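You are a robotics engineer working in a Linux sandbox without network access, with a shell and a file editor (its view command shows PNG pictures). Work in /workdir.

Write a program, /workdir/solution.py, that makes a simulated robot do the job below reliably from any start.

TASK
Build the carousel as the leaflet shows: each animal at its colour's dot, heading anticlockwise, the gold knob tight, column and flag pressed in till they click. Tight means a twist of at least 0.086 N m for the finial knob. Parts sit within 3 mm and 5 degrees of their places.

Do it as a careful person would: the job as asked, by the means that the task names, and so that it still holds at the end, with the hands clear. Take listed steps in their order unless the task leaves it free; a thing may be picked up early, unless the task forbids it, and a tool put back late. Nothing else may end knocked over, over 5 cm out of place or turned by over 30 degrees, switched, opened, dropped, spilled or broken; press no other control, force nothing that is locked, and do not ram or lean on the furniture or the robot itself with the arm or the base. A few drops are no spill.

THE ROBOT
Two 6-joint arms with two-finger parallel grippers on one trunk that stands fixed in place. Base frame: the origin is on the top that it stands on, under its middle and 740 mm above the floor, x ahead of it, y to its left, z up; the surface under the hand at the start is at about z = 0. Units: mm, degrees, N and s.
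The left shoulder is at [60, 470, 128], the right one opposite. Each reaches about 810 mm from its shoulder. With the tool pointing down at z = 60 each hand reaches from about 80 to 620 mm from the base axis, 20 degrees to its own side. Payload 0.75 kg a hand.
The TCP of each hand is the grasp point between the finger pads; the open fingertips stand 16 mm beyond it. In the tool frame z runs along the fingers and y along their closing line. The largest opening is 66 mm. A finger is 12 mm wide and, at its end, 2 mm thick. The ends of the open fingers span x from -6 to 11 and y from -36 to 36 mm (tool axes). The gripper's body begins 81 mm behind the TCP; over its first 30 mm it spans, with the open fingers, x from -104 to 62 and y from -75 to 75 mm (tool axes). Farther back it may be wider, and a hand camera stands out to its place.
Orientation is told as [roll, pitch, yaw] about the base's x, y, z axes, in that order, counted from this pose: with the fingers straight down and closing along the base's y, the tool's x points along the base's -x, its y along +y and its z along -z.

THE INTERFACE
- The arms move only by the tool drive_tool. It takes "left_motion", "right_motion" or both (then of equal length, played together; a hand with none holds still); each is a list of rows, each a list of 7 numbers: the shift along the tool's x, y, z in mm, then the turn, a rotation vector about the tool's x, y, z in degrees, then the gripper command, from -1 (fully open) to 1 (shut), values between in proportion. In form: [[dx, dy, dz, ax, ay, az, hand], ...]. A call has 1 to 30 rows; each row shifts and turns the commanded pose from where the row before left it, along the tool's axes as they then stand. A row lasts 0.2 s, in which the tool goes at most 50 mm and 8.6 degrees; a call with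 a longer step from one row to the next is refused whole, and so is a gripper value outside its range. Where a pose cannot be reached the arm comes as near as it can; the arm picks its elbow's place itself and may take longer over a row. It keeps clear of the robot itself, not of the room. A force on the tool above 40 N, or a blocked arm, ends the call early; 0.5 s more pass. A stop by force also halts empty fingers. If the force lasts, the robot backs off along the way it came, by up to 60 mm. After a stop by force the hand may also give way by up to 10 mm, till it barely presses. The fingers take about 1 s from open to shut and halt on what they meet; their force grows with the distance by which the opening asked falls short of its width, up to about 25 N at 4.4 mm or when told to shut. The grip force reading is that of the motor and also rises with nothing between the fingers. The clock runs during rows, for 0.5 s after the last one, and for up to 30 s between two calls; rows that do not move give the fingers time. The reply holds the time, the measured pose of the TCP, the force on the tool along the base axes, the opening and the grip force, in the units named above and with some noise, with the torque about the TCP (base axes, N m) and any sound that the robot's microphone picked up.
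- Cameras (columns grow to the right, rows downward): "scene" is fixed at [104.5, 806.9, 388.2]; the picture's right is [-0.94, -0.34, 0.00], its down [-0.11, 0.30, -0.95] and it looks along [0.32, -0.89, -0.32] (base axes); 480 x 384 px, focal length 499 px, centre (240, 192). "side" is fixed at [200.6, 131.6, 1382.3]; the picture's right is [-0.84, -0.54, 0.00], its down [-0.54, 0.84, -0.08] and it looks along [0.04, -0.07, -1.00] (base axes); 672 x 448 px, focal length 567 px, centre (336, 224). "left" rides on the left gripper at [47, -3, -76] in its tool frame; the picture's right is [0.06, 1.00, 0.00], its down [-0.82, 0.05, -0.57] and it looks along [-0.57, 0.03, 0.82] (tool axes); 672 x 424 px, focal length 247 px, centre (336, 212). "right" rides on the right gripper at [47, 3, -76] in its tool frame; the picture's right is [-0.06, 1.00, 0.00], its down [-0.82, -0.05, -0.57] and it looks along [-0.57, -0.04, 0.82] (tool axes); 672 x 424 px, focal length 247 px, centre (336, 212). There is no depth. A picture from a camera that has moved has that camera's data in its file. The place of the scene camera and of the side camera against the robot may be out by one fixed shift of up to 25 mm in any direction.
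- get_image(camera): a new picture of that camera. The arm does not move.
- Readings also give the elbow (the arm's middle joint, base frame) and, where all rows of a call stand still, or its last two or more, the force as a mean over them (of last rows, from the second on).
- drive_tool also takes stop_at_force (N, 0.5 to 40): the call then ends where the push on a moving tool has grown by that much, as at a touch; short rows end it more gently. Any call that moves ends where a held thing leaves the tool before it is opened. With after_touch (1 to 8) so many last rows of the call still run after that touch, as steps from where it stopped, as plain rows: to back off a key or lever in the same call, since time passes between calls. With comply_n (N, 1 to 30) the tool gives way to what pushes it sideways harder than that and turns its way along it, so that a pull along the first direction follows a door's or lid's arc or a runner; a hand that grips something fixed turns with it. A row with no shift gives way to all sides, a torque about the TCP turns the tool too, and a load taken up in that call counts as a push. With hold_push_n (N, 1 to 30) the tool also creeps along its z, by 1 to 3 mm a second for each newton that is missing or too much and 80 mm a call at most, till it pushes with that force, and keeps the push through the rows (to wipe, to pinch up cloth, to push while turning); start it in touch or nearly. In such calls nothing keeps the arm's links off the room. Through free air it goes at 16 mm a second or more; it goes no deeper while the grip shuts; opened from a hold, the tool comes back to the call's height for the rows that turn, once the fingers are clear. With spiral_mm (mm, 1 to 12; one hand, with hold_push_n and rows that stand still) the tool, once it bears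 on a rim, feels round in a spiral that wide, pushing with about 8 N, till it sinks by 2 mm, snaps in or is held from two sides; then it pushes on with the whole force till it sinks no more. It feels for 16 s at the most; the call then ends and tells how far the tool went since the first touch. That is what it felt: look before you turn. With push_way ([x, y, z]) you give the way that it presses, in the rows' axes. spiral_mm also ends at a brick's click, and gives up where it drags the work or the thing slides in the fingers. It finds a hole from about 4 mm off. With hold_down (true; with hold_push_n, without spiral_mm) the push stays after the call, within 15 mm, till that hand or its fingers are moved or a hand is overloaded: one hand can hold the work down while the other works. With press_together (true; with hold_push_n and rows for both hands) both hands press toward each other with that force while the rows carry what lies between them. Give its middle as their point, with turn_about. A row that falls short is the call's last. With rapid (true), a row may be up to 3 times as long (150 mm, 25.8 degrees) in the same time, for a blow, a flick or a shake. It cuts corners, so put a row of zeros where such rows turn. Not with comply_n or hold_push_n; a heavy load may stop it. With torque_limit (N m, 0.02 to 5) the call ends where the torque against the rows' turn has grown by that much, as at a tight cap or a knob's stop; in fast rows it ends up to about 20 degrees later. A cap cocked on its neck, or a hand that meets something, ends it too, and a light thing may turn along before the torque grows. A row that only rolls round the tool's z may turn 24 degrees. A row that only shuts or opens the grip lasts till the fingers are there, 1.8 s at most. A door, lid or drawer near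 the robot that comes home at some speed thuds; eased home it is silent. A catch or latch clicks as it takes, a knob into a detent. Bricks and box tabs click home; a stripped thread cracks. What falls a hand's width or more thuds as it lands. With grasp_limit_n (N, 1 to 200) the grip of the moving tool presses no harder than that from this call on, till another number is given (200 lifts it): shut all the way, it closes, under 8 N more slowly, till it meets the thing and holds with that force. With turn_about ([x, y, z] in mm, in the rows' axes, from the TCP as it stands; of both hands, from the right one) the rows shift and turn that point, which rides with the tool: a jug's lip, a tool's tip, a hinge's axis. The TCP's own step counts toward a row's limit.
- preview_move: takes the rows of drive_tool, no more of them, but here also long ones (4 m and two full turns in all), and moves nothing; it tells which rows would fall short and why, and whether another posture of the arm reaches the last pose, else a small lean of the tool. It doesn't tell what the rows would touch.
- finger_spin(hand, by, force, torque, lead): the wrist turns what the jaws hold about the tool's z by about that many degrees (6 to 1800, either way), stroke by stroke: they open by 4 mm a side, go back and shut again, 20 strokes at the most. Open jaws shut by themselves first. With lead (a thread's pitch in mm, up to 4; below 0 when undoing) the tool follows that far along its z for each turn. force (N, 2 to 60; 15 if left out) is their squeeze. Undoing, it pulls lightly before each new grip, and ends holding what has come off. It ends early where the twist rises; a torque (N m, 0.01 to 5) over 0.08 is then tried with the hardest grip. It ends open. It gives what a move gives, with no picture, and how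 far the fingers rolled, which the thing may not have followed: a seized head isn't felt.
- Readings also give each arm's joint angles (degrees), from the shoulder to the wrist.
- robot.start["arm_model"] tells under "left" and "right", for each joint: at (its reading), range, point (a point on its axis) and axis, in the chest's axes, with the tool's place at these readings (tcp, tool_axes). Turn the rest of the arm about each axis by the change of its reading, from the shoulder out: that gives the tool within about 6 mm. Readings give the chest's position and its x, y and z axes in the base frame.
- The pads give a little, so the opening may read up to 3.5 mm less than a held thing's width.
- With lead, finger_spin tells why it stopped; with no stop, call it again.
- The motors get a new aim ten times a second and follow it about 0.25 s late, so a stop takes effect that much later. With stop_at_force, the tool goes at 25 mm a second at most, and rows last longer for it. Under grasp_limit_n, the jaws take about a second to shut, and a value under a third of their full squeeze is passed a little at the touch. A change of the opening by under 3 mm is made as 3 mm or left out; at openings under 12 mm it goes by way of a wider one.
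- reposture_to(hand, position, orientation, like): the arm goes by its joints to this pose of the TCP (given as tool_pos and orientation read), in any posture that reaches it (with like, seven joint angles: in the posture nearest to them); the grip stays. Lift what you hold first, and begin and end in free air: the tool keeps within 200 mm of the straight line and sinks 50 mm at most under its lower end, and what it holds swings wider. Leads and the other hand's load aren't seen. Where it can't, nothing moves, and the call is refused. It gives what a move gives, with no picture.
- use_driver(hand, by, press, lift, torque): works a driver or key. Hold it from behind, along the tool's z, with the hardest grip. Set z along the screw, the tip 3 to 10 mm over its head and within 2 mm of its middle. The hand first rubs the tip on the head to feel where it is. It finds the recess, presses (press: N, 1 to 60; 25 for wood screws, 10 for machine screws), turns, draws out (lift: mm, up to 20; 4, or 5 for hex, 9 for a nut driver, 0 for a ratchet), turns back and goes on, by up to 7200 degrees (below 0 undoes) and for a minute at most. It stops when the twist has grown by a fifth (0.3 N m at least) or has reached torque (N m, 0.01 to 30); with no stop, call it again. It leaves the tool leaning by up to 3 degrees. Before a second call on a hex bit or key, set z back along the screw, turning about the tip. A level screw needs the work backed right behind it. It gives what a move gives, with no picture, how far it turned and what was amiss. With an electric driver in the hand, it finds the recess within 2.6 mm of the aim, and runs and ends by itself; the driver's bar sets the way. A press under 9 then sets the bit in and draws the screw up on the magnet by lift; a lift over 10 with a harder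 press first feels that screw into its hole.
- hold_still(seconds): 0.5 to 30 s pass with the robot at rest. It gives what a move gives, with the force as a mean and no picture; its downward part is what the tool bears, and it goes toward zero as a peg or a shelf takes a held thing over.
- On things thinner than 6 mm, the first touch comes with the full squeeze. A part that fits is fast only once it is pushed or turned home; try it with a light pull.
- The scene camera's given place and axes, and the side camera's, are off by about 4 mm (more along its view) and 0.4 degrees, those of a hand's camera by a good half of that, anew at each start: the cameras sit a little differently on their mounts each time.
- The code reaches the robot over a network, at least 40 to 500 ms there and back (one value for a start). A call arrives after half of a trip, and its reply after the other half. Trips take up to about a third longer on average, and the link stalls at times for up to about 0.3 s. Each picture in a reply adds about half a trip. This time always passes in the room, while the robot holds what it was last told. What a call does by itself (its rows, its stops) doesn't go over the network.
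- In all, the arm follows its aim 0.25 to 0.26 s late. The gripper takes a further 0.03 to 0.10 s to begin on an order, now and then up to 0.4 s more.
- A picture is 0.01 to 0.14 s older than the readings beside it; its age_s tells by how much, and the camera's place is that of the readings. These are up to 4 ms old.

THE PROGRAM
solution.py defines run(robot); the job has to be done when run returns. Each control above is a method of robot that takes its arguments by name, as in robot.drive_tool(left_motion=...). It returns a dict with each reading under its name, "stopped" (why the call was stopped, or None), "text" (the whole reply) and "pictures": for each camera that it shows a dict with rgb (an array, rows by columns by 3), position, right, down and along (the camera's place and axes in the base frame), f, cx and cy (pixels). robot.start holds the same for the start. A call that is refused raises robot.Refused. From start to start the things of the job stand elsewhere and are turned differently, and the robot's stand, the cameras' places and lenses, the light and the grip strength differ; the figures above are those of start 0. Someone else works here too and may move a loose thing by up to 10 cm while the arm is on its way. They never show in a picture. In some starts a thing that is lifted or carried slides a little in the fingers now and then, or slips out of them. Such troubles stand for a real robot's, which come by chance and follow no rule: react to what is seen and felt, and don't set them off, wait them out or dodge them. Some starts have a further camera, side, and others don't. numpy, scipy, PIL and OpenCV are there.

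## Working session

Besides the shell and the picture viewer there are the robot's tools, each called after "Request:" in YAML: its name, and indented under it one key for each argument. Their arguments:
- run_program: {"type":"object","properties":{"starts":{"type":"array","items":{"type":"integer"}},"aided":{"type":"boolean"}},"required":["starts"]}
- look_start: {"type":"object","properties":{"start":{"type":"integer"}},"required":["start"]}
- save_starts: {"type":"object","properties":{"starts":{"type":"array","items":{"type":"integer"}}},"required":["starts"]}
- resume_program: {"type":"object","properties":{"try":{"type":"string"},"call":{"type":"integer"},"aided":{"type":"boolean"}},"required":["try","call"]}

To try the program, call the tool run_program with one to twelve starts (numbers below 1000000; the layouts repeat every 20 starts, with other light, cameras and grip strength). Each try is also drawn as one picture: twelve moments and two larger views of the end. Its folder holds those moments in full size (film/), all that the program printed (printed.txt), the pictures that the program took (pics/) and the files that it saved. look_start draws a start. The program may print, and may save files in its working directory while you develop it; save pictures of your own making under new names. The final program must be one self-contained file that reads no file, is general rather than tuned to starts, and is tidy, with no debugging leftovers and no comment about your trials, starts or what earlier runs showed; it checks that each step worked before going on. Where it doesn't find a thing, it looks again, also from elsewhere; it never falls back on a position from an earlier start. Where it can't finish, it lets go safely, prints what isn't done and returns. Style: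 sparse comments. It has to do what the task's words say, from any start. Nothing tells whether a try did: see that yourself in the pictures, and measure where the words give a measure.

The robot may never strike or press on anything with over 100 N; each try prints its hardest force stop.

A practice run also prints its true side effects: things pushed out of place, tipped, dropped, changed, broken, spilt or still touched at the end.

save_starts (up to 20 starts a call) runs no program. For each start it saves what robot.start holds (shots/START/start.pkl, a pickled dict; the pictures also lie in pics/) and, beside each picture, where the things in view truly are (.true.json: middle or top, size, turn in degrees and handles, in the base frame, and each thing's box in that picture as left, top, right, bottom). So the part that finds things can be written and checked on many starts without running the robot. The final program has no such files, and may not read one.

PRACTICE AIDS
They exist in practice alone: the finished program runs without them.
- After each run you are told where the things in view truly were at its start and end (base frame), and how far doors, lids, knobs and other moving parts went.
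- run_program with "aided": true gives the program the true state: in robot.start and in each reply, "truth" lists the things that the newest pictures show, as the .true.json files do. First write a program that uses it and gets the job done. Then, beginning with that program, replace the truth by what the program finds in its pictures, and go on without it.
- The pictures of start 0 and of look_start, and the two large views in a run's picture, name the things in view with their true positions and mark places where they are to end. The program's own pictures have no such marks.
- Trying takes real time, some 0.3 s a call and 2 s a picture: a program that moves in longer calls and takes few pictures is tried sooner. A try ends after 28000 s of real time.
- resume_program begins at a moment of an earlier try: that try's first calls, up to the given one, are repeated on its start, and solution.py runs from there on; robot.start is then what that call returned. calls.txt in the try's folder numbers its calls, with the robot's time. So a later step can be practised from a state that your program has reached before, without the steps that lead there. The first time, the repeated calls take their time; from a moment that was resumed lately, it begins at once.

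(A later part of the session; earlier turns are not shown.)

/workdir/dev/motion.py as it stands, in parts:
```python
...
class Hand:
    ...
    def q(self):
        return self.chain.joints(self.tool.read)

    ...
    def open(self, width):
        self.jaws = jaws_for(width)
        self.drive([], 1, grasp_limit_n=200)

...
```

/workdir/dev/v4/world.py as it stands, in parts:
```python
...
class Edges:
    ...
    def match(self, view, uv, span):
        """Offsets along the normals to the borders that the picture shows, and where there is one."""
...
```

View /workdir/runs/019_start138/film.png

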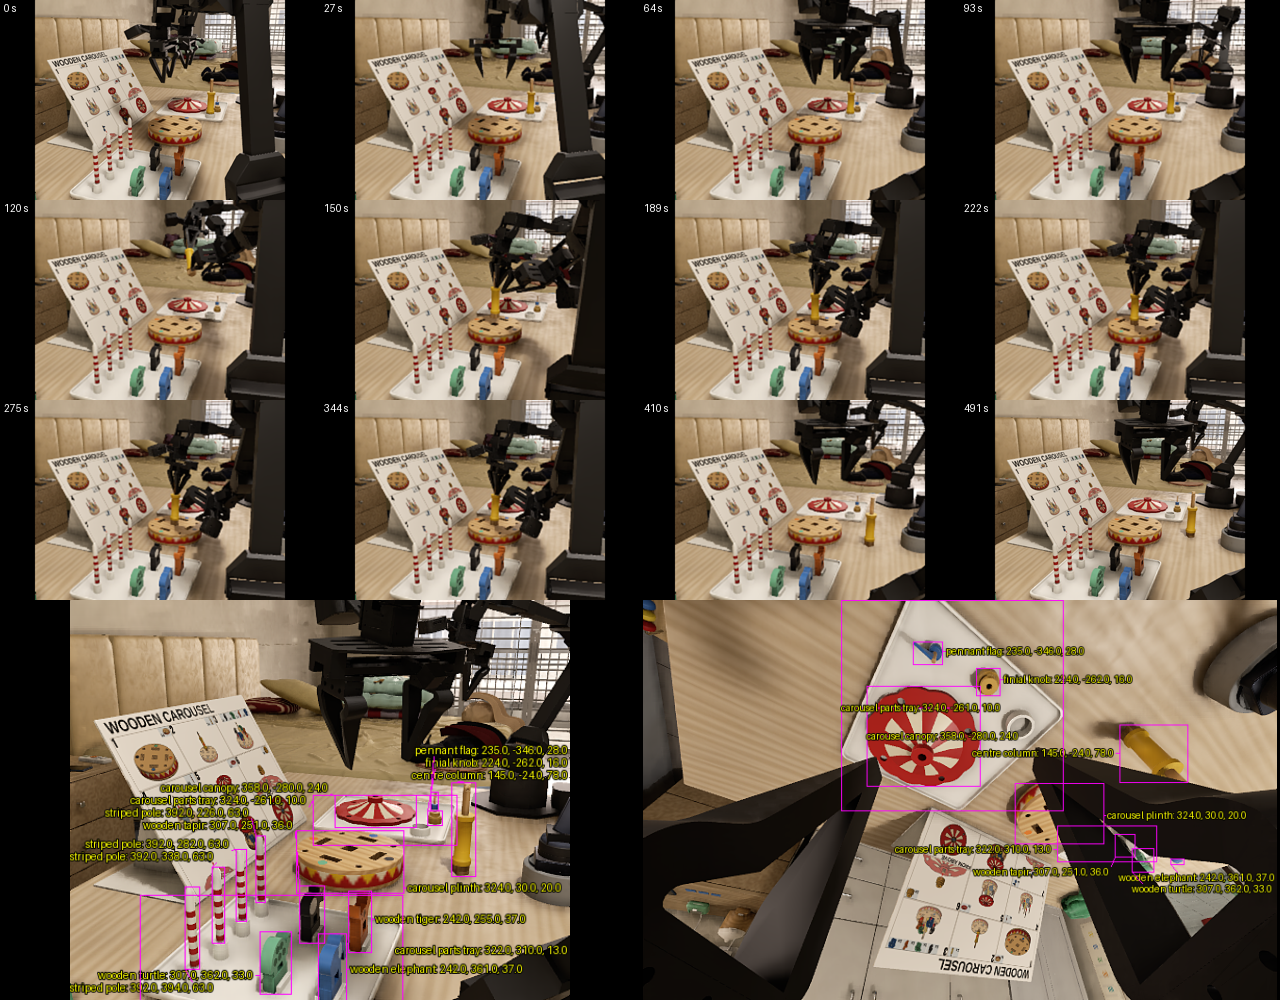

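```bash
cd /workdir; for s in 120 124; do echo "=========== $s"; sed -n '/in knob/,$p' runs/019_start$s/out.txt | grep -E "stance|opening|nudge|TRUE (knob|plinth)|TROUBLE|LAB|true up|canopy turned|roll False|checkpoint" | grep -v "roll True" | sed 's/  */ /g; s/TRUE //; s/ tilt 0//' | cut -c1-90 | awk '{printf "%s | ", $0} /plinth/{print ""}' | cut -c1-2400; done
```

```text
=========== 120
== checkpoint 943 in knob t=1384 real 2184 | stance knob left 0 |  opening 20.4 z -1.8 |  knob [309.0, 20.0, 182.0] yaw -88.0 |  plinth [309.0, 20.0, 20.0] yaw 162.0 | 
 opening 20.6 z -2.1 |  knob [309.0, 20.0, 180.0] yaw 6.0 |  plinth [309.0, 20.0, 20.0] yaw 162.0 | 
 opening 19.7 z 0.3 |  knob [309.0, 20.0, 179.0] yaw 94.0 |  plinth [309.0, 20.0, 20.0] yaw 162.0 | 
 opening 19.6 z 2.3 |  knob [309.0, 21.0, 177.0] yaw -175.0 |  plinth [309.0, 21.0, 20.0] yaw 162.0 | 
 opening 19.7 z 0.3 |  nudge -107.5 twist 0.15 [ 2.8 -6. 10.4] 19.6 |  nudge -106.1 twist 0.17 [ 2.8 -6.2 11.2] 19.6 |  nudge -104.8 twist 0.20 [ 2.1 -5.8 11.6] 19.7 |  nudge -103.2 twist 0.23 [-4.5 5.4 0.3] 19.7 |  knob [309.0, 21.0, 177.0] yaw 156.0 |  plinth [309.0, 21.0, 20.0] yaw 162.0 | 
LAB crank | stance knob left 0 |  opening 28.2 z -2.2 | LAB crank -1.1 twist 0.31 [ 0.2 -0.9 0.4] | LAB crank 2.0 twist 0.22 [-3.6 5.1 -0.6] | LAB crank 4.9 twist 0.29 [-3.3 5.1 0.2] | LAB crank 7.7 twist 0.30 [-2.7 3.4 0.8] | LAB crank 10.4 twist 0.34 [-1.9 2.2 0.3] | LAB crank 13.6 twist 0.32 [-0.6 2.2 -0.5] | LAB crank 16.4 twist 0.34 [-2.1 1.3 0.1] | LAB crank 19.4 twist 0.36 [-1.8 1.6 -0.5] | LAB crank 22.9 twist 0.31 [-2.5 4.2 1.2] | LAB crank 25.8 twist 0.32 [-2.4 4.4 -0.1] | LAB crank 28.4 twist 0.38 [-0.8 -0.7 -1. ] | LAB crank 31.4 twist 0.33 [ 0.2 2.3 -0.2] |  knob [312.0, 23.0, 177.0] yaw 122.0 |  plinth [312.0, 23.0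, 20.0] yaw 135.0 | 
== checkpoint 1107 done knob t=1609 real 2543 |  canopy turned -2.0 | stance canopy left 0 |  opening 32.8 z 1.5 |  true up -2.2 twist -0.00 |  plinth [313.0, 23.0, 20.0] yaw 135.0 | 
 canopy turned -1.6 | == checkpoint 1135 done canopy t=1653 real 2589 | stance knob left 0 |  opening 21.2 z -2.1 |  roll False -136 twist -0.14 z 197.9 [ 0.1 -0.4 1.1] 21.2 |  nudge -136.0 twist 0.05 [ 0.5 -1. 0.1] 21.1 |  nudge -134.3 twist 0.07 [-0.9 1.2 0.2] 20.9 |  nudge -132.7 twist 0.08 [-0.5 0.7 1.7] 20.9 |  nudge -131.1 twist 0.06 [ 0.6 -1.6 4.5] 20.7 |  roll False -115 twist -0.06 z 198.0 [ 0.1 -0.7 -0.2] 19.7 |  nudge -115.3 twist 0.12 [-0.9 0.7 0.3] 19.6 |  nudge -114.0 twist 0.23 [-0.9 0.3 0. ] 19.7 |  nudge -112.6 twist 0.22 [-0.4 0. -0.8] 19.7 |  nudge -111.1 twist 0.25 [-0.2 0.4 0.4] 20.1 |  knob [313.0, 23.0, 177.0] yaw 122.0 |  plinth [313.0, 23.0, 20.0] yaw 134.0 | 
== checkpoint 1162 done knob t=1687 real 2641 |  opening 3.6 | == checkpoint 1189 hover flag t=1731 real 2696 |  plinth [313.0, 23.0, 20.0] yaw 134.0 | 
== checkpoint 1201 in flag t=1741 real 2713 | == checkpoint 1214 done flag t=1752 real 2737 | 
=========== 124
== checkpoint 666 in knob t=1109 real 1753 | stance knob left 0 |  opening 20.8 z -1.0 |  knob [288.0, 58.0, 182.0] yaw -175.0 |  plinth [288.0, 58.0, 20.0] yaw 107.0 | 
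 opening 19.7 z 0.1 |  knob [288.0, 58.0, 180.0] yaw -82.0 |  plinth [288.0, 58.0, 20.0] yaw 107.0 | 
 opening 19.7 z -0.7 |  knob [287.0, 59.0, 179.0] yaw 8.0 |  plinth [287.0, 59.0, 20.0] yaw 106.0 | 
 opening 19.7 z -0.1 |  knob [285.0, 61.0, 177.0] yaw 98.0 |  plinth [285.0, 61.0, 20.0] yaw 105.0 | 
 opening 19.7 z -1.3 |  roll False -90 twist 0.09 z 198.3 [ 0.5 -2.7 0.6] 20.3 |  nudge -90.2 twist 0.19 [ 0.6 -2.1 1.5] 20.3 |  nudge -88.4 twist 0.14 [-3. 2.2 -0.5] 20.3 |  nudge -86.9 twist 0.18 [-2. -0.1 -0.3] 20.5 |  nudge -85.6 twist 0.11 [-3. 4.4 -0.8] 20.6 |  nudge -83.9 twist 0.15 [-2.8 3.1 -0.7] 20.6 |  nudge -82.5 twist 0.19 [-3. 2.9 0.3] 20.6 |  nudge -80.8 twist 0.13 [-2.9 2.4 0.5] 20.6 |  nudge -78.9 twist 0.03 [-2.4 1.3 0.8] 20.6 |  nudge -77.7 twist 0.06 [ 1.1 -2.9 7.6] 20.3 |  nudge -75.9 twist 0.04 [-0.5 -1.9 6.8] 20.0 |  roll False -59 twist -0.07 z 198.4 [0.1 0.6 2.7] 19.0 |  nudge -58.2 twist 0.11 [ 1. -1.4 2.1] 18.9 |  nudge -56.7 twist 0.09 [-1.4 1.8 0. ] 19.0 |  nudge -55.0 twist 0.00 [-3.4 3.8 0.2] 18.6 |  nudge -53.8 twist 0.15 [-1.4 0.1 2.8] 18.6 |  nudge -51.3 twist -0.10 [-3.6 5. 0.1] 17.4 |  roll False -22 twist -0.03 z 199.6 [-1.3 2.6 -0.3] 0.0 |  nudge -20.4 twist 0.02 [-1.1 0.6 1.2] 0.0 |  nudge -18.9 twist 0.02 [-0.4 0.2 2.8] 0.0 |  nudge -17.4 twist 0.00 [ 0.7 -0.6 2.3] 0.0 |  nudge -16.1 twist -0.01 [-0.8 1.7 -1.8] 0.0 | TROUBLE the carousel is not where it was | stance knob left 0 |  opening 20.6 z -0.4 |  roll False -133 twist -0.01 z 198.5 [ 1.2 -4. 0.2] 20.3 |  nudge -132.9 twist 0.19 [-0.9 -0.7 -1. ] 20.3 |  nudge -131.3 twist 0.19 [-4.2 3.8 -5.3] 20.3 |  nudge -130.0 twist 0.23 [-3.4 4.5 -5.6] 20.3 |  nudge -128.1 twist 0.17 [-4.3 6.9 -7.9] 20.5 |  knob [291.0, 31.0, 177.0] yaw 59.0 |  plinth [291.0, 31.0, 20.0] yaw 103.0 | 
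LAB turn | stance canopy left 0 |  opening 31.7 z -0.8 | LAB turn 0.1 twist 0.11 [ 2.8 -2.7 2.5] | LAB turn 1.0 twist 0.17 [ 0.9 -0.3 1.4] | LAB turn 2.5 twist 0.12 [ 3. -3.7 8.9] | LAB turn 3.1 twist 0.16 [ 0.5 -1. 4.8] |  knob [291.0, 31.0, 177.0] yaw 58.0 |  plinth [291.0, 31.0, 20.0] yaw 103.0 | 
== checkpoint 873 done knob t=1430 real 2294 |  canopy turned -3.7 | stance canopy left 0 |  opening 31.7 z -1.2 |  true up -3.7 twist -0.07 |  plinth [291.0, 31.0, 20.0] yaw 103.0 | 
 canopy turned -3.0 | TROUBLE the canopy is still turned | stance canopy left 0 |  opening 31.7 z -2.3 |  true up -3.0 twist -0.07 |  plinth [291.0, 31.0, 20.0] yaw 103.0 | 
 canopy turned -2.1 | TROUBLE the canopy is still turned | stance canopy left 0 |  opening 31.7 z -0.1 |  true up -2.1 twist 0.01 |  plinth [291.0, 31.0, 20.0] yaw 103.0 | 
 canopy turned -1.5 | == checkpoint 938 done canopy t=1522 real 2397 | stance knob left 0 |  opening 20.3 z -0.1 |  roll False -134 twist -0.05 z 198.0 [ 0.7 -2.8 2. ] 20.5 |  nudge -133.8 twist 0.20 [-3.3 4.8 0.2] 20.3 |  nudge -132.5 twist 0.20 [-2.9 3.5 -0.6] 20.5 |  nudge -131.1 twist 0.20 [-0.5 -0.1 0.4] 20.6 |  nudge -129.2 twist 0.21 [ 0.5 -1.1 1.1] 20.6 |  knob [291.0, 31.0, 177.0] yaw 57.0 |  plinth [291.0, 31.0, 20.0] yaw 103.0 | 
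== checkpoint 959 done knob t=1551 real 2439 |  opening 3.5 | == checkpoint 984 hover flag t=1596 real 2490 |  plinth [291.0, 31.0, 20.0] yaw 103.0 | 
== checkpoint 1000 in flag t=1615 real 2525 | == checkpoint 1011 done flag t=1625 real 2546 | 
```

```bash
cd /workdir/dev; cat rend.py | head -20; ls ../runs/019_start138/pics | sed -n '1,3p;110,125p'; cat ov.py
```

```text
"rend.py RUN name n1,n2 [half] : picture beside the believed model"
from off import *
import glob
run=sorted(glob.glob('../runs/%s*'%sys.argv[1]),key=len)[0]; L={l['n']:l for l in pickle.load(open(run+'/log.pkl','rb'))}
K=dict(ANIMALS,plinth=PLINTH,column=COLUMN,canopy=CANOPY,knob=KNOB,flag=FLAG); half=int(sys.argv[4]) if len(sys.argv)>4 else 80
A=[];B=[];lab=[]
for n in map(int,sys.argv[3].split(',')):
    l=L[n]; v=logview(l,run); T=l['things'][sys.argv[2]]; kd=K.get(sys.argv[2],POLE)
    c=np.clip(v.project(apply(T,kd.middle)),half,[672-half,424-half]); g=np.stack(np.meshgrid(*[np.linspace(a-half,a+half,260) for a in c]),-1)
    bodies=[(K.get(k,POLE).pieces,T) for k,T in l['things'].items()]+[(Hand.boxes(round(o)),T) for T,o in l['tools'].values()]
    p=cast(bodies,v.node.T[:3,3],v.rays(g.reshape(-1,2)))[1].reshape(260,260); sh=np.exp(SHADES)-12; sh[HAND]=(90,90,140)
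    A.append((255*(sample(v.rgb,g)/255)**.6).astype(np.uint8)[::-1,::-1,::-1].copy()); B.append(sh[p].astype(np.uint8)[::-1,::-1,::-1].copy()); lab.append(str(n))
mont(A+B,'/tmp/m.png',len(A),lab*2)
000_left.json
000_left.png
000_right.json
228_right.png
230_left.json
230_left.png
231_right.json
231_right.png
264_left.json
264_left.png
265_right.json
265_right.png
267_left.json
267_left.png
268_right.json
268_right.png
288_right.json
288_right.png
296_right.json
"ov.py RUN n1,n2,.. [zoomhalf] [k] : overlay of logged fits, upright, cropped round the last fit"
from off import *
import glob
run=sorted(glob.glob('../runs/%s*'%sys.argv[1]),key=len)[0]
L={l['n']:l for l in pickle.load(open(run+'/log.pkl','rb'))}
half=int(sys.argv[3]) if len(sys.argv)>3 else 0
k=float(sys.argv[4]) if len(sys.argv)>4 else (1 if not half else 224/half)
ims=[];lab=[]
for n in map(int,sys.argv[2].split(',')):
    l=L[n]; v=logview(l,run)
    im=draw(v,[(f[1],f[2]) for f in l['fits']],k,.7)
    if half:
        c=l['fits'][-1][1] if l['fits'] else np.array([[336,212]])
        c=np.clip((c.min(0)+c.max(0))/2,half,[672-half,424-half]); a=((c-half)*k).astype(int); w=int(2*half*k)
        im=im[a[1]:a[1]+w,a[0]:a[0]+w]
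    ims.append(im[::-1,::-1].copy()); lab.append('%d %s'%(n,l['tag']))
mont(ims,'/tmp/m.png',min(len(ims),max(1,1400//ims[0].shape[1])),lab)
```

```bash
cd /workdir; for s in 121 127 135 136 139 106 112 117 111; do echo "=========== $s"; sed -n '/in knob/,$p' runs/019_start$s/out.txt | python3 -c "
import sys,re
o=[]
for l in sys.stdin:
    w=l.split()
    if not w: continue
    if w[0]=='nudge': o.append('%s(%s)'%(w[3],w[-1]) if abs(float(w[-1])-20)>1 else w[3])
    elif w[0]=='roll' and w[1]=='False': o.append('[stop@%s]'%w[2])
    elif w[0]=='opening' and 'z' in w: o.append('\n grip %s z%s:'%(w[1],w[3]))
    elif w[0]=='LAB' and len(w)>3: o.append('L%s'%w[4])
    elif w[0]=='TRUE' and w[1] in('knob','plinth'): o.append(re.sub(r'\.0|tilt.*|TRUE ','',l.strip()))
    elif w[0] in('TROUBLE','stance'): o.append('\n'+l.strip())
    elif w[0]=='canopy': o.append(l.strip())
    elif 'done knob' in l: o.append('DONE')
print(' '.join(o))
"; done
```

```text
=========== 121

stance knob left 0 
 grip 20.2 z-0.7: knob [320, 42, 182] yaw 51  plinth [320, 42, 20] yaw -23  
 grip 19.6 z-0.9: knob [320, 42, 180] yaw 144  plinth [320, 42, 20] yaw -23  
 grip 19.6 z-0.8: knob [320, 42, 179] yaw -125  plinth [320, 42, 20] yaw -23  
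 grip 19.6 z-1.2: knob [320, 42, 177] yaw -35  plinth [320, 42, 20] yaw -23  
 grip 26.6 z-4.4: knob [320, 42, 177] yaw -35  plinth [320, 42, 20] yaw -23  
 grip 19.6 z-2.9: [stop@-98] 0.14 0.22 0.28 0.25 knob [320, 42, 177] yaw -72  plinth [320, 42, 20] yaw -23  
stance canopy left 0 
 grip 33.2 z-1.6: L0.04 L0.20 L0.15 L0.20 knob [320, 42, 177] yaw -73  plinth [320, 42, 20] yaw -23  DONE canopy turned -1.8 DONE plinth [320, 42, 20] yaw -23 
=========== 127

stance knob left 0 
 grip 20.8 z-1.7: knob [327, 69, 182] yaw -75  plinth [327, 69, 20] yaw -174  
 grip 19.7 z-1.8: knob [327, 70, 180] yaw 6  plinth [327, 70, 20] yaw -174  
 grip 20.2 z-1.5: knob [327, 71, 178] yaw 93  plinth [327, 71, 20] yaw -174  
 grip 20.2 z-1.2: [stop@114] 0.02 0.15 0.19 0.20 0.26 knob [327, 71, 177] yaw -156  plinth [327, 71, 20] yaw -174  DONE canopy turned 90.3 
stance canopy left 0 
 grip 31.9 z-0.4: plinth [327, 71, 20] yaw -174  canopy turned -0.0 
stance knob left 0 
 grip 21.1 z-0.6: [stop@-138] 0.15 0.14(21.1) 0.16(21.1) 0.15(21.1) 0.19(21.1) knob [327, 71, 177] yaw -156  plinth [327, 71, 20] yaw -174  DONE plinth [327, 71, 20] yaw -174 
=========== 135

stance knob left 0 
 grip 19.7 z-0.8: knob [271, 34, 182] yaw -89  plinth [271, 34, 20] yaw 20  
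 grip 19.7 z0.7: knob [271, 34, 180] yaw 1  plinth [271, 34, 20] yaw 20  
 grip 19.7 z0.7: knob [271, 34, 179] yaw 90  plinth [271, 34, 20] yaw 20  
 grip 19.7 z-1.6: [stop@129] 0.18 0.16 0.18 0.20 knob [271, 34, 177] yaw -174  plinth [271, 34, 20] yaw 20  
stance knob left 0 
 grip 27.3 z-0.6: L0.28 L0.29 L0.29 L0.31 L0.31 L0.31 L0.26 L0.28 L0.05 L0.06 L0.13 L0.15 knob [274, 26, 177] yaw 177  plinth [274, 26, 20] yaw 15  DONE canopy turned -2.1 
stance canopy left 0 
 grip 32.8 z-0.7: plinth [274, 26, 20] yaw 15  canopy turned -1.8 
stance knob left 0 
 grip 20.2 z-0.5: [stop@-131] 0.14 0.23 0.30 0.33 knob [275, 26, 177] yaw 176  plinth [275, 26, 20] yaw 15  DONE plinth [275, 26, 20] yaw 15 
=========== 136

stance knob right 4 
 grip 19.8 z-0.5: knob [334, -8, 182] yaw -99  plinth [334, -8, 20] yaw -168  
 grip 19.8 z1.3: knob [333, -9, 180] yaw -8  plinth [333, -9, 20] yaw -168  
 grip 19.8 z-1.1: knob [333, -9, 179] yaw 81  plinth [333, -9, 20] yaw -168  
 grip 27.5 z-5.6: knob [333, -9, 179] yaw 81  plinth [333, -9, 20] yaw -168  
 grip 19.8 z-3.0: knob [333, -9, 177] yaw 171  plinth [333, -9, 20] yaw -168  
 grip 19.8 z-0.1: [stop@-122] 0.17 0.20 0.22 0.28 knob [333, -9, 177] yaw 159  plinth [333, -9, 20] yaw -168  
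stance canopy right 0 
 grip 33.8 z-0.8: L0.11 L0.12 L0.08 L0.07 knob [333, -9, 177] yaw 159  plinth [333, -9, 20] yaw -168  DONE canopy turned -0.7 DONE plinth [333, -9, 20] yaw -168 
=========== 139

stance knob left 0 
 grip 21.2 z-1.2: knob [275, 30, 182] yaw -61  plinth [275, 30, 20] yaw -79  
 grip 21.0 z2.4: knob [275, 30, 180] yaw 45  plinth [275, 30, 20] yaw -79  
 grip 19.7 z-1.6: knob [274, 32, 179] yaw 134  plinth [274, 33, 20] yaw -79  
 grip 19.7 z-1.5: knob [274, 33, 177] yaw -136  plinth [274, 33, 20] yaw -79  
 grip 19.7 z0.4: [stop@-94] 0.13 0.19 0.24 0.24 knob [274, 33, 177] yaw -176  plinth [274, 33, 20] yaw -79  DONE canopy turned -0.0 DONE plinth [274, 33, 20] yaw -79 
=========== 106

stance knob left 0 
 grip 19.8 z-1.7: knob [299, 48, 182] yaw 46  plinth [299, 48, 20] yaw 71  
 grip 19.8 z-2.3: knob [298, 47, 180] yaw 136  plinth [298, 47, 20] yaw 71  
 grip 19.8 z-1.2: knob [299, 47, 179] yaw -131  plinth [299, 47, 20] yaw 71  
 grip 19.8 z-1.3: knob [299, 47, 177] yaw -41  plinth [299, 47, 20] yaw 71  
 grip 19.8 z-0.9: [stop@-124] 0.17 0.18 0.11 0.21 knob [299, 47, 177] yaw -53  plinth [299, 47, 20] yaw 70  DONE canopy turned 0.0 DONE plinth [299, 47, 20] yaw 70 
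=========== 112

stance knob right 3 
 grip 19.8 z-1.5: knob [324, 4, 182] yaw -57  plinth [324, 4, 20] yaw 179  
 grip 19.8 z-1.3: knob [325, 4, 180] yaw 33  plinth [325, 4, 20] yaw 179  
 grip 0.0 z5.4: knob [324, 6, 180] yaw 40  plinth [324, 6, 20] yaw 179  
 grip 19.8 z4.6: knob [324, 6, 179] yaw 124  plinth [324, 6, 20] yaw 179  
 grip 19.8 z2.5: knob [325, 5, 177] yaw -146  plinth [325, 5, 20] yaw 179  
 grip 19.8 z0.4: [stop@-116] 0.08 0.13 0.16 0.05 0.13 0.15 0.14 0.13 0.11 0.13 0.02 0.04 [stop@-69] 0.04(0.0) 0.03(0.0) 0.04(0.0) 0.00(0.0) knob [327, 17, 177] yaw -164  plinth [327, 17, 20] yaw -178  
 grip 29.1 z-6.5: knob [327, 16, 177] yaw -164  plinth [327, 16, 20] yaw -178  
 grip 0.0 z6.0: knob [327, 17, 177] yaw -164  plinth [327, 17, 20] yaw -178  
 grip 0.0 z8.0: knob [326, 17, 177] yaw -164  plinth [326, 17, 20] yaw -178  
 grip 19.2 z2.1: [stop@-127] 0.02(0.0) -0.02(0.0) 0.05(0.0) 0.05(0.0) 
TROUBLE the carousel is not where it was 
stance knob left 0 
 grip 19.8 z0.9: [stop@-90] 0.03(0.0) 0.02(0.0) -0.02(0.0) 0.03(0.0) knob [321, 5, 177] yaw -163  plinth [321, 5, 20] yaw -177  
 grip 26.6 z-4.4: knob [322, 4, 177] yaw -162  plinth [322, 4, 20] yaw -176  
 grip 0.0 z3.7: knob [322, 4, 177] yaw -162  plinth [322, 4, 20] yaw -176  
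 grip 20.5 z5.0: [stop@-100] 0.11 0.17 0.10 0.16 0.14 0.18 0.20 knob [320, 5, 177] yaw -166  plinth [320, 5, 20] yaw -178  DONE canopy turned -2.0 DONE plinth [320, 5, 20] yaw -178 
=========== 117

stance knob right 4 
 grip 19.8 z2.9: knob [353, -14, 182] yaw -100  plinth [353, -14, 20] yaw 28  
 grip 27.3 z-5.8: knob [353, -14, 182] yaw -99  plinth [353, -14, 20] yaw 28  
 grip 19.8 z-0.7: knob [353, -14, 180] yaw -10  plinth [353, -14, 20] yaw 28  
 grip 19.8 z-3.1: knob [351, -17, 179] yaw 80  plinth [351, -17, 20] yaw 28  
 grip 19.8 z-2.9: knob [350, -18, 177] yaw 170  plinth [350, -18, 20] yaw 28  
 grip 19.8 z-0.8: [stop@-126] 0.15 0.18 0.21 0.23 knob [350, -19, 177] yaw 161  plinth [350, -19, 20] yaw 27  DONE canopy turned 0.5 DONE plinth [350, -19, 20] yaw 27 
=========== 111

stance knob left 0 
 grip 19.6 z-0.2: knob [201, 91, 182] yaw -92  plinth [201, 91, 20] yaw -100  
 grip 19.6 z0.5: knob [200, 92, 180] yaw -3  plinth [200, 92, 20] yaw -100  
 grip 19.6 z-0.1: knob [200, 93, 179] yaw 87  plinth [200, 93, 20] yaw -100  
 grip 19.6 z-0.1: knob [199, 94, 177] yaw 177  plinth [199, 94, 20] yaw -100  
 grip 19.6 z-0.1: [stop@-130] 0.10 0.15 0.20 0.20 knob [199, 94, 177] yaw 169  plinth [199, 94, 20] yaw -100  DONE canopy turned -0.7 DONE plinth [199, 94, 20] yaw -100 
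```

```bash
cd /workdir/dev; export OMP_NUM_THREADS=1 OPENBLAS_NUM_THREADS=1; python3 ov.py 019_start138 274,276,285,295 110
```

```text
(no output)
```

View /tmp/m.png

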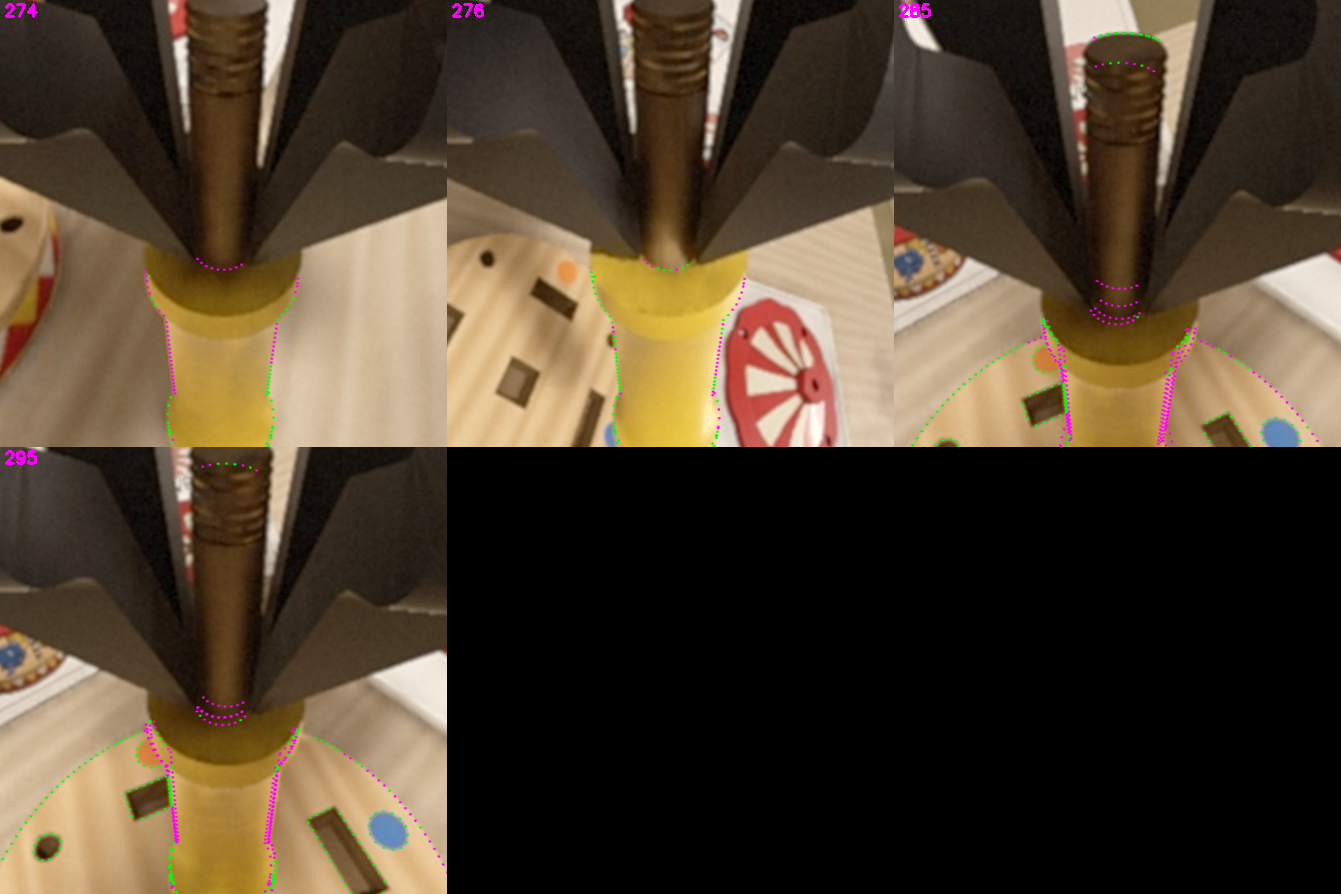

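```bash
cd /workdir/dev; sed -n '/^class Slack/,/^class Space/p' motion.py
```

```text
class Slack:
    """How far each joint rests behind its command: a bias, and friction against its last way."""

    def __init__(self):
        friction = np.radians([0.13, 0.8, 0.42, 0.1, 0.25, 0.2])
        self.x = np.c_[np.zeros(6), friction]
        self.P = np.array([np.diag([0.005 ** 2, (0.4 * f) ** 2]) for f in friction])
        self.noise = (0.001 + 0.12 * friction) ** 2

    def lead(self, way):
        return self.x[:, 0] + way * self.x[:, 1]

    def forget(self, deg):
        self.P[:, 0, 0] += np.radians(deg) ** 2

    def learn(self, way, lag, moved):
        for j in np.flatnonzero(abs(way) > 0.9):
            h = np.array([1, way[j]])
            miss = lag[j] - h @ self.x[j]
            self.P[j] += np.diag([0.5, 0.1]) * self.noise[j]
            if moved[j] * way[j] > 0.001 or miss * way[j] > 0:
                gain = self.P[j] @ h / (h @ self.P[j] @ h + self.noise[j])
                self.x[j] += gain * miss
                self.P[j] -= np.outer(gain, h @ self.P[j])
        self.x[:, 1] = np.clip(self.x[:, 1], 0.0005, 0.04)


class Hand:
    def __init__(self, rig, name):
        start = rig.robot.start
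        self.rig, self.name = rig, name
        self.chain = Chain(start['arm_model'][name], np.array(start['chest position']))
        self.side = np.sign(self.chain.shoulder[1])
        self.tool = Tool(rig.belief, self.chain)
        self.tool.set(tool_reading(start, name))
        self.frame = Node(rig.belief, WOBBLE, None, self.tool)
        self.mount = inv(self.tool.read) @ picture_pose(start['pictures'][name])
        self.camera = Node(rig.belief, spread(2.5, 0.3), self.mount, self.frame)
        self.slack = Slack()
        self.command, self.jaws, self.trail, self.held, self.grip = self.tool.read, -1.0, [], None, None
        self.note(start)

    def note(self, reply):
        self.reads(tool_reading(reply, self.name))
        self.opening = reply[self.name + '_opening']
        self.force = np.array(reply[self.name + '_contact_force'])
        self.twist = -self.tool.read[:3, 2] @ reply[self.name + '_wrist_torque']
        self.posture = {'position': list(reply[self.name + '_tool_pos']),
                        'orientation': list(reply[self.name + '_orientation']),
                        'like': list(reply[self.name + '_joint angles'])}

    def reads(self, T):
        """What the arm's model misses is drawn afresh as the arm moves."""
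        keep = 0.98 * np.exp(-apart(self.tool.read, T, 60, 15))
        self.frame.local = blend(np.eye(4), self.frame.local, keep)
        self.rig.belief.loosen(self.frame, WOBBLE * (1 - keep ** 2), keep)
        self.tool.set(T)

    @property
    def T(self):
        return self.frame.T

    @property
    def q(self):
        return self.chain.joints(self.tool.read)

    @staticmethod
    @functools.lru_cache(20)
    def boxes(opening):
        return [block(*box.T.ravel(), HAND) for box in hand_boxes(opening)]

    def joints_for(self, T):
        return self.chain.joints(self.tool.reading_for(T @ inv(self.frame.local)))

    def room(self, T):
        """Degrees to spare in the joints with the tool at T."""
        rough = self.chain.room(self.chain.joints(T))
        return self.chain.room(self.joints_for(T)) if rough > -16 else rough

    def drive(self, commands, rest=0, **options):
        """Plays commanded poses, one a row where they are close enough; False if it was cut short."""
        poses, last = [], self.command
        for T in commands:
            n = int(np.ceil(max(apart(last, T, 45, 8), 1)))
            poses += [blend(last, T, (i + 1) / n) for i in range(n)]
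            last = T
        poses += [last] * rest
        for i in range(0, len(poses), 30):
            steps = [inv(A) @ B for A, B in zip([self.command] + poses[i:], poses[i:i + 30])]
            rows = [[float(v) for v in (*D[:3, 3], *np.degrees(rotvec(D[:3, :3])), self.jaws)] for D in steps]
            reply = self.rig.call('drive_tool', **{self.name + '_motion': rows}, **options)
            self.command = poses[i:i + 30][-1]
            cut = reply['stopped'] or 'out of reach' in reply['text']
            if 'now the measured one' in reply['text']:
                self.command = self.tool.read
            elif cut:
                self.stay()
            self.check_load(reply['text'])
            if cut:
                self.slack.forget(0.4)
                return False
        return True

    def check_load(self, text):
        if self.held and ('left the tool' in text or self.opening < 2):
            part, self.held = self.held, None
            part.put(part.T, part.play)
            part.found = part.missed = False
            raise Trouble(f'the {part.name} slipped out')

    def stay(self):
        """Makes the present pose the commanded one."""
        read = self.tool.read
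        self.rig.call('reposture_to', hand=self.name, **self.posture)
        self.command = read

    def jacobian(self, point):
        """How each joint shifts a point that rides with the tool, and turns the tool."""
        points, axes, _ = self.chain.frames(self.q)
        return np.r_[np.cross(axes, point - points).T, axes.T]

    def bear(self, force=0.0):
        """Commands the present pose so that the tool stays there, or presses down with about that force."""
        down = -self.jacobian(self.tool.read[:3, 3])[2]
        way = np.clip(down / 100, -1, 1) * (1.0 if force else 0.3)
        self.drive([self.chain.tool(self.q + self.slack.lead(way) + force * down / JOINT_STIFFNESS)])

    def wriggle(self, size):
        """Swings the wrist a little every way, with the command somewhat lower."""
        middle = self.chain.joints(above(self.command, -1.5))
        swings = [np.radians([0.22 * np.sin(a), 0, 0, 0, 0.55 * np.cos(a), 1.5 * np.sin(1.5 * a)])
                  for a in np.radians(60 * np.arange(12))]
        self.drive([self.chain.tool(middle + size * swing) for swing in swings + [0]])

    def follow(self, path, rest=1, free=True, **options):
        """Goes through joint poses, with each joint's command leading by its friction."""
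        trail, way, commands = [self.q], np.zeros(6), []
        for q in path:
            way = np.clip(way + (q - trail[-1]) / np.radians([0.03, 0.05, 0.05, 0.08, 0.08, 0.15]), -1, 1)
            commands.append(self.chain.tool(q + self.slack.lead(way)))
            trail.append(q)
        done = self.drive(commands, rest, **options)
        if done and free:
            self.slack.learn(way, self.chain.joints(self.command) - self.q, self.q - trail[0])
        return done

    def line(self, T, step=12.0, **options):
        start = self.T
        n = int(np.ceil(max(apart(start, T, step, 5), 1)))
        return self.follow([self.joints_for(blend(start, T, (i + 1) / n)) for i in range(n)], **options)

    def roll(self, by, step, lead=0.0, **options):
        """Turns the wrist alone, by that step a row, and advances by the lead with each turn."""
        turns = np.linspace(0, by, int(np.ceil(abs(by) / step)) + 1)[1:]
        return self.drive([self.command @ pose(UP * lead * turn / 360, rz(turn)) for turn in turns], **options)

    def miss(self, T, point=(0, 0, 0)):
        return apply(T, point) - apply(self.T, point)

    def settle(self, T, point=(0, 0, 0), within=0.5, height=1.5, tries=5):
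        """Brings the tool to T till that point of its frame is close enough to its place."""
        for _ in range(tries):
            miss = self.miss(T, point)
            if norm(miss[:2]) < within and abs(miss[2]) < height and norm(between(self.T, T)[3:]) < 0.012:
                return True
            if not self.line(T):
                return False
        return norm(self.miss(T, point)) < 2 * (within + height)

    def open(self, width):
        self.jaws = jaws_for(width)
        self.drive([], 1, grasp_limit_n=200)

    def shut(self, force=200):
        self.jaws = 1.0
        self.drive([], 1, grasp_limit_n=force)

    def travel(self, T, opening=None, margin=10.0):
        """Goes to T round whatever is in the way; False where no way is found or it is cut short."""
        space, wide = Space(self), max(opening or 0, self.opening)
        cramped = space.gap(self.T, wide) < 6
        route = space.route(self.q, self.joints_for(T), self.opening if cramped else wide, margin)
        if route is None:
            return False
        self.trail, path = route, []
        for a, b in zip(route, route[1:]):
            n = int(np.ceil(1.4 * strides(self.chain, a, b, 34 if self.held else 42, 7.5))) + 1
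            s = (np.arange(n) + 1) / n
            path += [a + (b - a) * share for share in s * s * (3 - 2 * s)]
        if opening and not cramped:
            self.jaws = jaws_for(opening)
        arrived = self.follow(path, rest=2)
        if opening and cramped and arrived:
            self.open(opening)
        return arrived


def jaws_for(opening):
    return float(np.clip(1 - 2 * opening / WIDEST, -1, 1))


def strides(chain, a, b, mm, deg):
    way = [chain.tool(a + (b - a) * s) for s in np.linspace(0, 1, 4)]
    return sum(apart(A, B, mm, deg) for A, B in zip(way, way[1:]))


def post(at, radius, height):
    return np.array([[*(polar(radius, a) + at), z] for a in range(0, 360, 20) for z in range(0, height, 20)])


class Space:
```

```bash
cd /workdir; sed -n '/in knob/,$p' runs/019_start112/out.txt | grep -E "^   \. |opening|roll" | python3 -c "
import sys
o=[]
for l in sys.stdin:
    w=l.replace('r-',' r -').replace('t-',' t -').split()
    if w[0]=='.': o.append('%s/F%s'%(w[1],w[-1]))
    elif w[0]=='roll': o.append('z%s'%w[6])
    else: o.append('=> '+l.strip()+'\n')
print(' '.join(o))
" | cut -c1-330 | head -22; grep -n "KNOB" -A12 dev/kit.py | sed -n 1,60p | grep -n -i knob -A4 | head -30
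```

```text
2.5/F2.7 2.4/F-2.1 0.9/F-2.0 -2.8/F2.8 => opening 19.8 z -1.5
 z203.2 z203.0 z202.8 z202.5 z202.2 z202.3 z202.1 z202.3 z201.7 z201.7 7.2/F2.0 6.7/F1.6 -1.2/F3.6 => opening 19.8 z -1.3
 z201.6 z201.4 z201.4 z201.1 z200.9 z200.8 z200.8 z200.8 z200.3 z200.2 5.7/F4.9 4.7/F4.6 2.7/F3.9 0.9/F3.5 0.4/F4.5 => opening 0.0 z 5.4
 5.0/F3.6 3.6/F3.0 3.7/F-2.8 2.0/F3.9 1.8/F2.7 1.8/F-0.9 -1.3/F4.2 => opening 19.8 z 4.6
 z200.2 z200.2 z200.0 z199.7 z199.4 z199.6 z199.4 z199.2 z198.9 z198.8 7.2/F4.0 6.5/F4.7 4.5/F2.7 3.3/F5.2 2.8/F4.2 0.9/F2.5 1.2/F-3.5 1.6/F-0.6 -0.2/F4.5 => opening 19.8 z 2.5
 z199.0 z198.4 z198.5 z198.2 z197.8 z197.8 z197.9 z197.7 z197.3 z197.3 6.4/F3.7 6.7/F1.3 7.4/F-1.3 7.8/F3.6 6.0/F4.5 4.2/F-2.2 3.8/F3.5 -0.5/F3.6 => opening 19.8 z 0.4
 z197.3 z199.1 z202.8 z198.3 z198.6 z201.9 z201.8 z203.8 z203.6 4.6/F1.3 3.1/F0.7 -1.6/F0.4 => opening 29.1 z -6.5
 12.8/F0.3 -3.5/F0.3 => opening 0.0 z 6.0
 5.2/F-0.6 5.2/F0.2 5.1/F0.9 6.7/F0.1 7.3/F-0.9 7.2/F0.3 3.0/F0.2 2.7/F0.5 -1.2/F-1.3 => opening 0.0 z 8.0
 15.4/F0.1 15.0/F1.1 15.0/F1.0 14.9/F1.0 10.3/F-0.9 13.5/F4.0 10.8/F5.6 9.3/F6.3 8.8/F5.4 6.9/F4.7 6.9/F5.0 => opening 19.2 z 2.1
 z199.6 z202.4 z204.3 z204.5 z207.8 z207.9 z206.4 z206.1 z198.3 z198.9 3.8/F4.0 0.3/F4.2 => opening 19.8 z 0.9
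 z198.0 z198.0 z198.1 z196.7 z196.6 z199.5 z199.1 z199.3 z200.0 z200.1 14.9/F-3.7 13.9/F-0.9 12.9/F1.2 12.1/F2.6 9.1/F3.1 1.4/F2.8 1.3/F1.0 -5.4/F4.1 => opening 26.6 z -4.4
 -2.4/F0.0 => opening 0.0 z 3.7
 5.3/F2.2 3.4/F2.4 2.4/F2.5 2.5/F2.9 1.5/F3.7 0.1/F4.3 => opening 20.5 z 5.0
 z197.3 z197.4 => opening 3.5
 1.6/F4.1 1.4/F4.0 1.4/F2.6 1.0/F3.3 0.6/F2.7 0.7/F1.1 0.7/F3.6 -0.4/F2.9 -2.0/F2.8 -2.0/F2.9 -2.2/F5.5 -2.4/F6.9 -2.8/F5.3 -3.1/F6.3 -3.3/F7.6 -3.3/F7.6 -3.3/F7.6
1:138:PEG, SHOULDER, HUB_TOP, KNOB_TOP = 17.6, 103.6, 39.6, 23.6
2-139-SQUARE_PEG = block(-10.9, 10.9, -10.9, 10.9, 0, PEG, WOOD)
3-140-
4-141-
5-142-def column():
--
15:166:    pieces = [Cone(base, base, 0, rim, GOLD), Cone(base, 13.6, rim, 15.0, GOLD), Cone(neck, neck, 12, KNOB_TOP, GOLD),
16-167-              Cone(bore, bore, 23.65, 23.75, BLACK)]
17-168-    ways = grips([(0, 0, 9)], 11, 2 * base, 10, (0, 10, 20, 30))
18-169-    aslant = (grips([(0, 0, 8)], 13, 2 * base, 50, (50, 90, -90), (0, 180), final=False)
19-170-              + grips([(0, 0, 7)], 11, 2 * base, 130, (130, -130), range(0, 360, 30), final=False))
--
29:186:COLUMN, POLE, CANOPY, KNOB, FLAG = column(), pole(), canopy(), knob(), flag()
```

```bash
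cd /workdir/dev; cat kin.py | sed -n 1,45p; cat > /tmp/el.py <<'E'
import pickle,sys,re,numpy as np
np.set_printoptions(suppress=True,precision=1,linewidth=150)
for s in (120,121,124,127,135,136,139,106,112,117,111):
    run='/workdir/runs/019_start%d/'%s
    C=pickle.load(open(run+'calls.pkl','rb')); t=open(run+'out.txt').read()
    a=int(re.findall(r'checkpoint (\d+) in knob',t)[-1]); b=int(re.findall(r'checkpoint (\d+) done knob',t)[0])
    Q=[(c[1],np.degrees(c[3])) for c in C if a+25<c[0]<min(b,a+100)]
    h=max('left','right',key=lambda n:sum(q[0]==n for q in Q)); q=np.median([q[1] for q in Q if q[0]==h],0)
    z=[float(x) for x in re.findall(r'opening \S+ z (\S+)',t)]
    print(s,h,q,'z',np.array(z))
E
python3 /tmp/el.py
```

```text
from geom import *


# ---------------------------------------------------------------- arms

class Chain:
    """An arm's geometry. Joints: azimuth, shoulder, elbow, forearm roll, wrist pitch, wrist roll (radians)."""
    LOW = np.radians([-170, -85, 14, -150, 15, -166])
    HIGH = np.radians([170, 78, 140, 150, 121, 166])

    def __init__(self, model, chest):
        point = np.array(model['point'], float) + chest
        self.shoulder = point[1]
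        self.upper = norm(point[3] - point[1])
        self.fore = norm(point[5] - point[3])
        self.hand = norm(np.array(model['tcp']) + chest - point[5])

    def joints(self, T):
        """The joint angles for a tool pose; beyond reach the elbow's angle comes out as zero."""
        d = T[:3, 3] - self.hand * T[:3, 2] - self.shoulder
        far = min(norm(d), self.upper + self.fore)
        azimuth = np.arctan2(d[1], d[0])
        elbow = np.arccos(np.clip((far ** 2 - self.upper ** 2 - self.fore ** 2) / (2 * self.upper * self.fore), -1, 1))
        shoulder = np.arctan2(norm(d[:2]), d[2]) - np.arctan2(self.fore * np.sin(elbow),
                                                              self.upper + self.fore * np.cos(elbow))
        W = (rot(UP * azimuth) @ rot([0, shoulder + elbow, 0])).T @ T[:3, :3]
        return np.array([azimuth, shoulder, elbow, np.arctan2(W[1, 2], W[0, 2]),
                         np.arccos(np.clip(W[2, 2], -1, 1)), np.arctan2(W[2, 1], -W[2, 0])])

    def frames(self, q):
        """A point on each joint's axis, the axes and the tool's pose."""
        R, p, points, axes = np.eye(3), self.shoulder, [], []
        for angle, k, length in zip(q, (2, 1, 1, 2, 1, 2), (0, self.upper, self.fore, 0, 0, self.hand)):
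            points.append(p)
            axes.append(R[:, k])
            R = R @ rot(np.eye(3)[k] * angle)
            p = p + length * R[:, 2]
        return np.array(points), np.array(axes), pose(p, R)

    def tool(self, q):
        return self.frames(q)[2]

    def room(self, q):
        """Degrees left to the nearest joint limit."""
        return np.degrees(min((q - self.LOW).min(), (self.HIGH - q).min()))
120 left [-60.9  47.3  29.5   0.1 104.1 -77.9] z [-1.8 -2.1  0.3  2.3  0.3 -2.2  1.5 -2.1]
121 left [-58.4  44.1  35.8   0.3 102.4 -76.5] z [-0.7 -0.9 -0.8 -1.2 -4.4 -2.9 -1.6]
124 left [-58.3  34.3  51.2  -5.5  97.1 -76. ] z [-1.   0.1 -0.7 -0.1 -1.3 -0.4 -0.8 -1.2 -2.3 -0.1 -0.1]
127 left [-56.3  36.4  48.8  -1.3  94.2 -80.8] z [-1.7 -1.8 -1.5 -1.2 -0.4 -0.6]
135 left [-62.1  38.   45.   -3.6  99.2 -64.7] z [-0.8  0.7  0.7 -1.6 -0.6 -0.7 -0.5]
136 right [ 58.8  51.7  21.9   0.  104.5 -76.5] z [-0.5  1.3 -1.1 -5.6 -3.  -0.1 -0.8]
139 left [ -64.2   38.5   44.3   -0.8   95.5 -108.5] z [-1.2  2.4 -1.6 -1.5  0.4]
106 left [-62.5  39.1  43.9   4.2  96.  -48.4] z [-1.7 -2.3 -1.2 -1.3 -0.9]
112 right [  60.1   53.6   17.3    2.9  105.4 -122.1] z [-1.5 -1.3  5.4  4.6  2.5  0.4 -6.5  6.   8.   2.1  0.9 -4.4  3.7  5. ]
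117 right [  56.5   52.6   19.9    1.6  104.7 -103.9] z [ 2.9 -5.8 -0.7 -3.1 -2.9 -0.8]
111 left [-70.   19.5  72.9  -1.2  86.  -77.7] z [-0.2  0.5 -0.1 -0.1 -0.1]
```

```bash
cd /workdir
cat > dev/ev.py <<'E'
"ev.py RUN.. : one line per mounting attempt"
import sys,re
for run in sys.argv[1:]:
    t=open('/workdir/runs/%s/out.txt'%run).read().split('\n'); o=[]; cur=None; tr=[]
    for l in t:
        w=l.split()
        if not w: continue
        if w[0]=='plan':
            if w[3]=='held' and w[4]=='True': o.append('\n %s %s L%s t%s:'%(w[1],w[2][0],w[-2],w[-1][2:]))
            elif w[3]=='held': o.append('\n %s %s setdown'%(w[1],w[2][0]))
        elif w[0]=='TRUE':
            m=re.match(r'\s*TRUE (\w+) \[(.*)\] yaw (\S+) tilt (\S+)',l); tr.append((m[1],float(m[3]),m[4]))
            if m[1]=='plinth' and len(tr)>1 and tr[-2][0] not in('plinth','pole','knob','flag','canopy'): o.append('(y%+.0f t%s)'%((tr[-2][1]-tr[-1][1]+45)%90-45,tr[-2][2]))
        elif w[0]=='wriggle': o.append('w')
        elif w[0]=='BLOCKED': o.append('B')
        elif w[0]=='TROUBLE': o.append('!'+' '.join(w[2:])+'!')
        elif w[0]=='==' and w[3]=='in': o.append('in')
    s=' '.join(o).split('\n')
    print('==',run); print('\n'.join(x for x in s if re.search(r' w |B|!|setdown',x)))
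E
python3 dev/ev.py $(cd runs; ls -d 019_* | grep -v 138)
```

```text
== 019_start106
 elephant l L38 t234: (y-1 t0) w in !elephant does not go home! 
 elephant l L33 t296: (y+0 t0) w in 
 tapir l L30 t375: (y-1 t3) w in 
 tiger l L45 t467: (y+0 t1) w w w B (y-1 t0) w w in !turtle is not where it was! 
 turtle l L18 t615: (y-1 t0) w w w B (y-2 t1) w w w in 
 pole l L19 t1000: w w w B in 
== 019_start111
 elephant l L25 t433: (y+0 t1) w in !way to the tapir! !way to the tapir! !way to the tapir! !way to the tapir! 
 tapir l L39 t532: (y+0 t2) w in 
 pole l L20 t640: w w w B w w w w in 
 pole l L20 t768: w w w B in 
 flag r L30 t1506: w in
== 019_start112
 turtle l L40 t220: (y+0 t0) w in 
 elephant l L26 t472: (y+0 t1) w w w B (y-1 t3) w w w B (y+2 t5) w w w w w w in !elephant does not go home! 
 elephant l setdown 
 elephant l L24 t669: (y+0 t0) w w in 
 pole l L21 t976: w w w B in 
 canopy r L10 t1116: in !carousel is not where it was! 
 knob r L9 t1278: in !carousel is not where it was! 
== 019_start117
 elephant l setdown 
 tiger l L41 t436: (y-1 t1) w w w B (y-2 t1) w in 
== 019_start120
 turtle l L41 t227: (y+0 t0) w in 
 tapir l L35 t310: (y+0 t19) w w w B (y-1 t20) w w w w w w in !tapir does not go home! 
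 tapir l L41 t395: !tapir is not held as it seemed! 
 tapir l setdown 
 tapir l L29 t498: (y-1 t2) w w w B (y-1 t1) w w w B (y+1 t2) w w w B (y+0 t2) w w w B (y+0 t2) w w w B (y+0 t2) w in 
 tiger l setdown 
 elephant l L25 t871: (y+0 t1) w in 
 pole l L21 t1018: w w w B in 
== 019_start121
 tiger l L40 t216: (y-1 t0) w in 
 turtle l L36 t394: (y+1 t0) in !tapir is not where it was! 
 knob r L19 t962: w in 
 flag r L30 t1281: w w in
== 019_start124
!column is not between the fingers! 
 tapir l L40 t254: (y+0 t2) w in 
 elephant l L25 t332: (y+0 t0) w w in 
 tiger l L45 t494: (y+0 t0) w w in 
 pole l L20 t595: w w w B in 
 knob r L18 t1076: in !carousel is not where it was! !canopy is still turned! !canopy is still turned! 
 flag r L20 t1576: w in
== 019_start127
!column is not between the fingers! 
 turtle l L39 t286: (y-1 t0) w in 
 tapir l L34 t385: (y+0 t3) w w w B (y-1 t1) w w w B (y+1 t2) w w w B !hand has no room to put the tapir in! 
 tapir l setdown 
 tapir l L35 t594: (y+0 t2) w w w w w w in !tapir does not go home! 
 tapir l L17 t662: (y+0 t2) w w w B !hand has no room to put the tapir in! 
 tapir l setdown 
 tapir l L35 t800: (y+0 t2) w w w B (y-2 t1) w w w B (y+0 t1) w w w B !hand has no room to put the tapir in! 
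 tapir l setdown 
 tapir l L35 t1018: (y+0 t0) w in 
 tiger l setdown 
 tiger r L30 t1189: (y+0 t0) w in 
 elephant l L28 t1279: (y+0 t0) w w w B (y-1 t1) w w in 
 pole l L20 t1647: w w w B in 
 canopy r L30 t1812: in !carousel is not where it was! 
== 019_start135
 turtle l L29 t460: (y+1 t0) w in 
== 019_start136
 turtle l L40 t233: (y+1 t0) w w w in 
 tapir l L40 t366: (y+0 t1) w w w w w w in !tapir does not go home! 
 tapir l L28 t436: (y+0 t1) w w in 
 tiger l L19 t517: (y+0 t1) w w in 
 elephant l L27 t626: (y+0 t1) w w w B (y-1 t0) w w w B (y+1 t1) w w w B (y-1 t1) w w w B (y-1 t1) w w in 
 pole l L20 t1094: in !canopy is not where it was! 
== 019_start139
 tiger l setdown 
 tiger l L39 t302: (y+0 t1) w in !turtle is not where it was! 
 turtle l L25 t410: (y+0 t1) w in 
 tapir l L35 t596: (y+0 t1) w w w B (y+0 t1) w in !tapir does not go home! 
 tapir l L28 t693: (y+0 t2) w in 
 pole l L19 t1020: w w in 
 canopy r L10 t1120: !canopy slipped out! 
```

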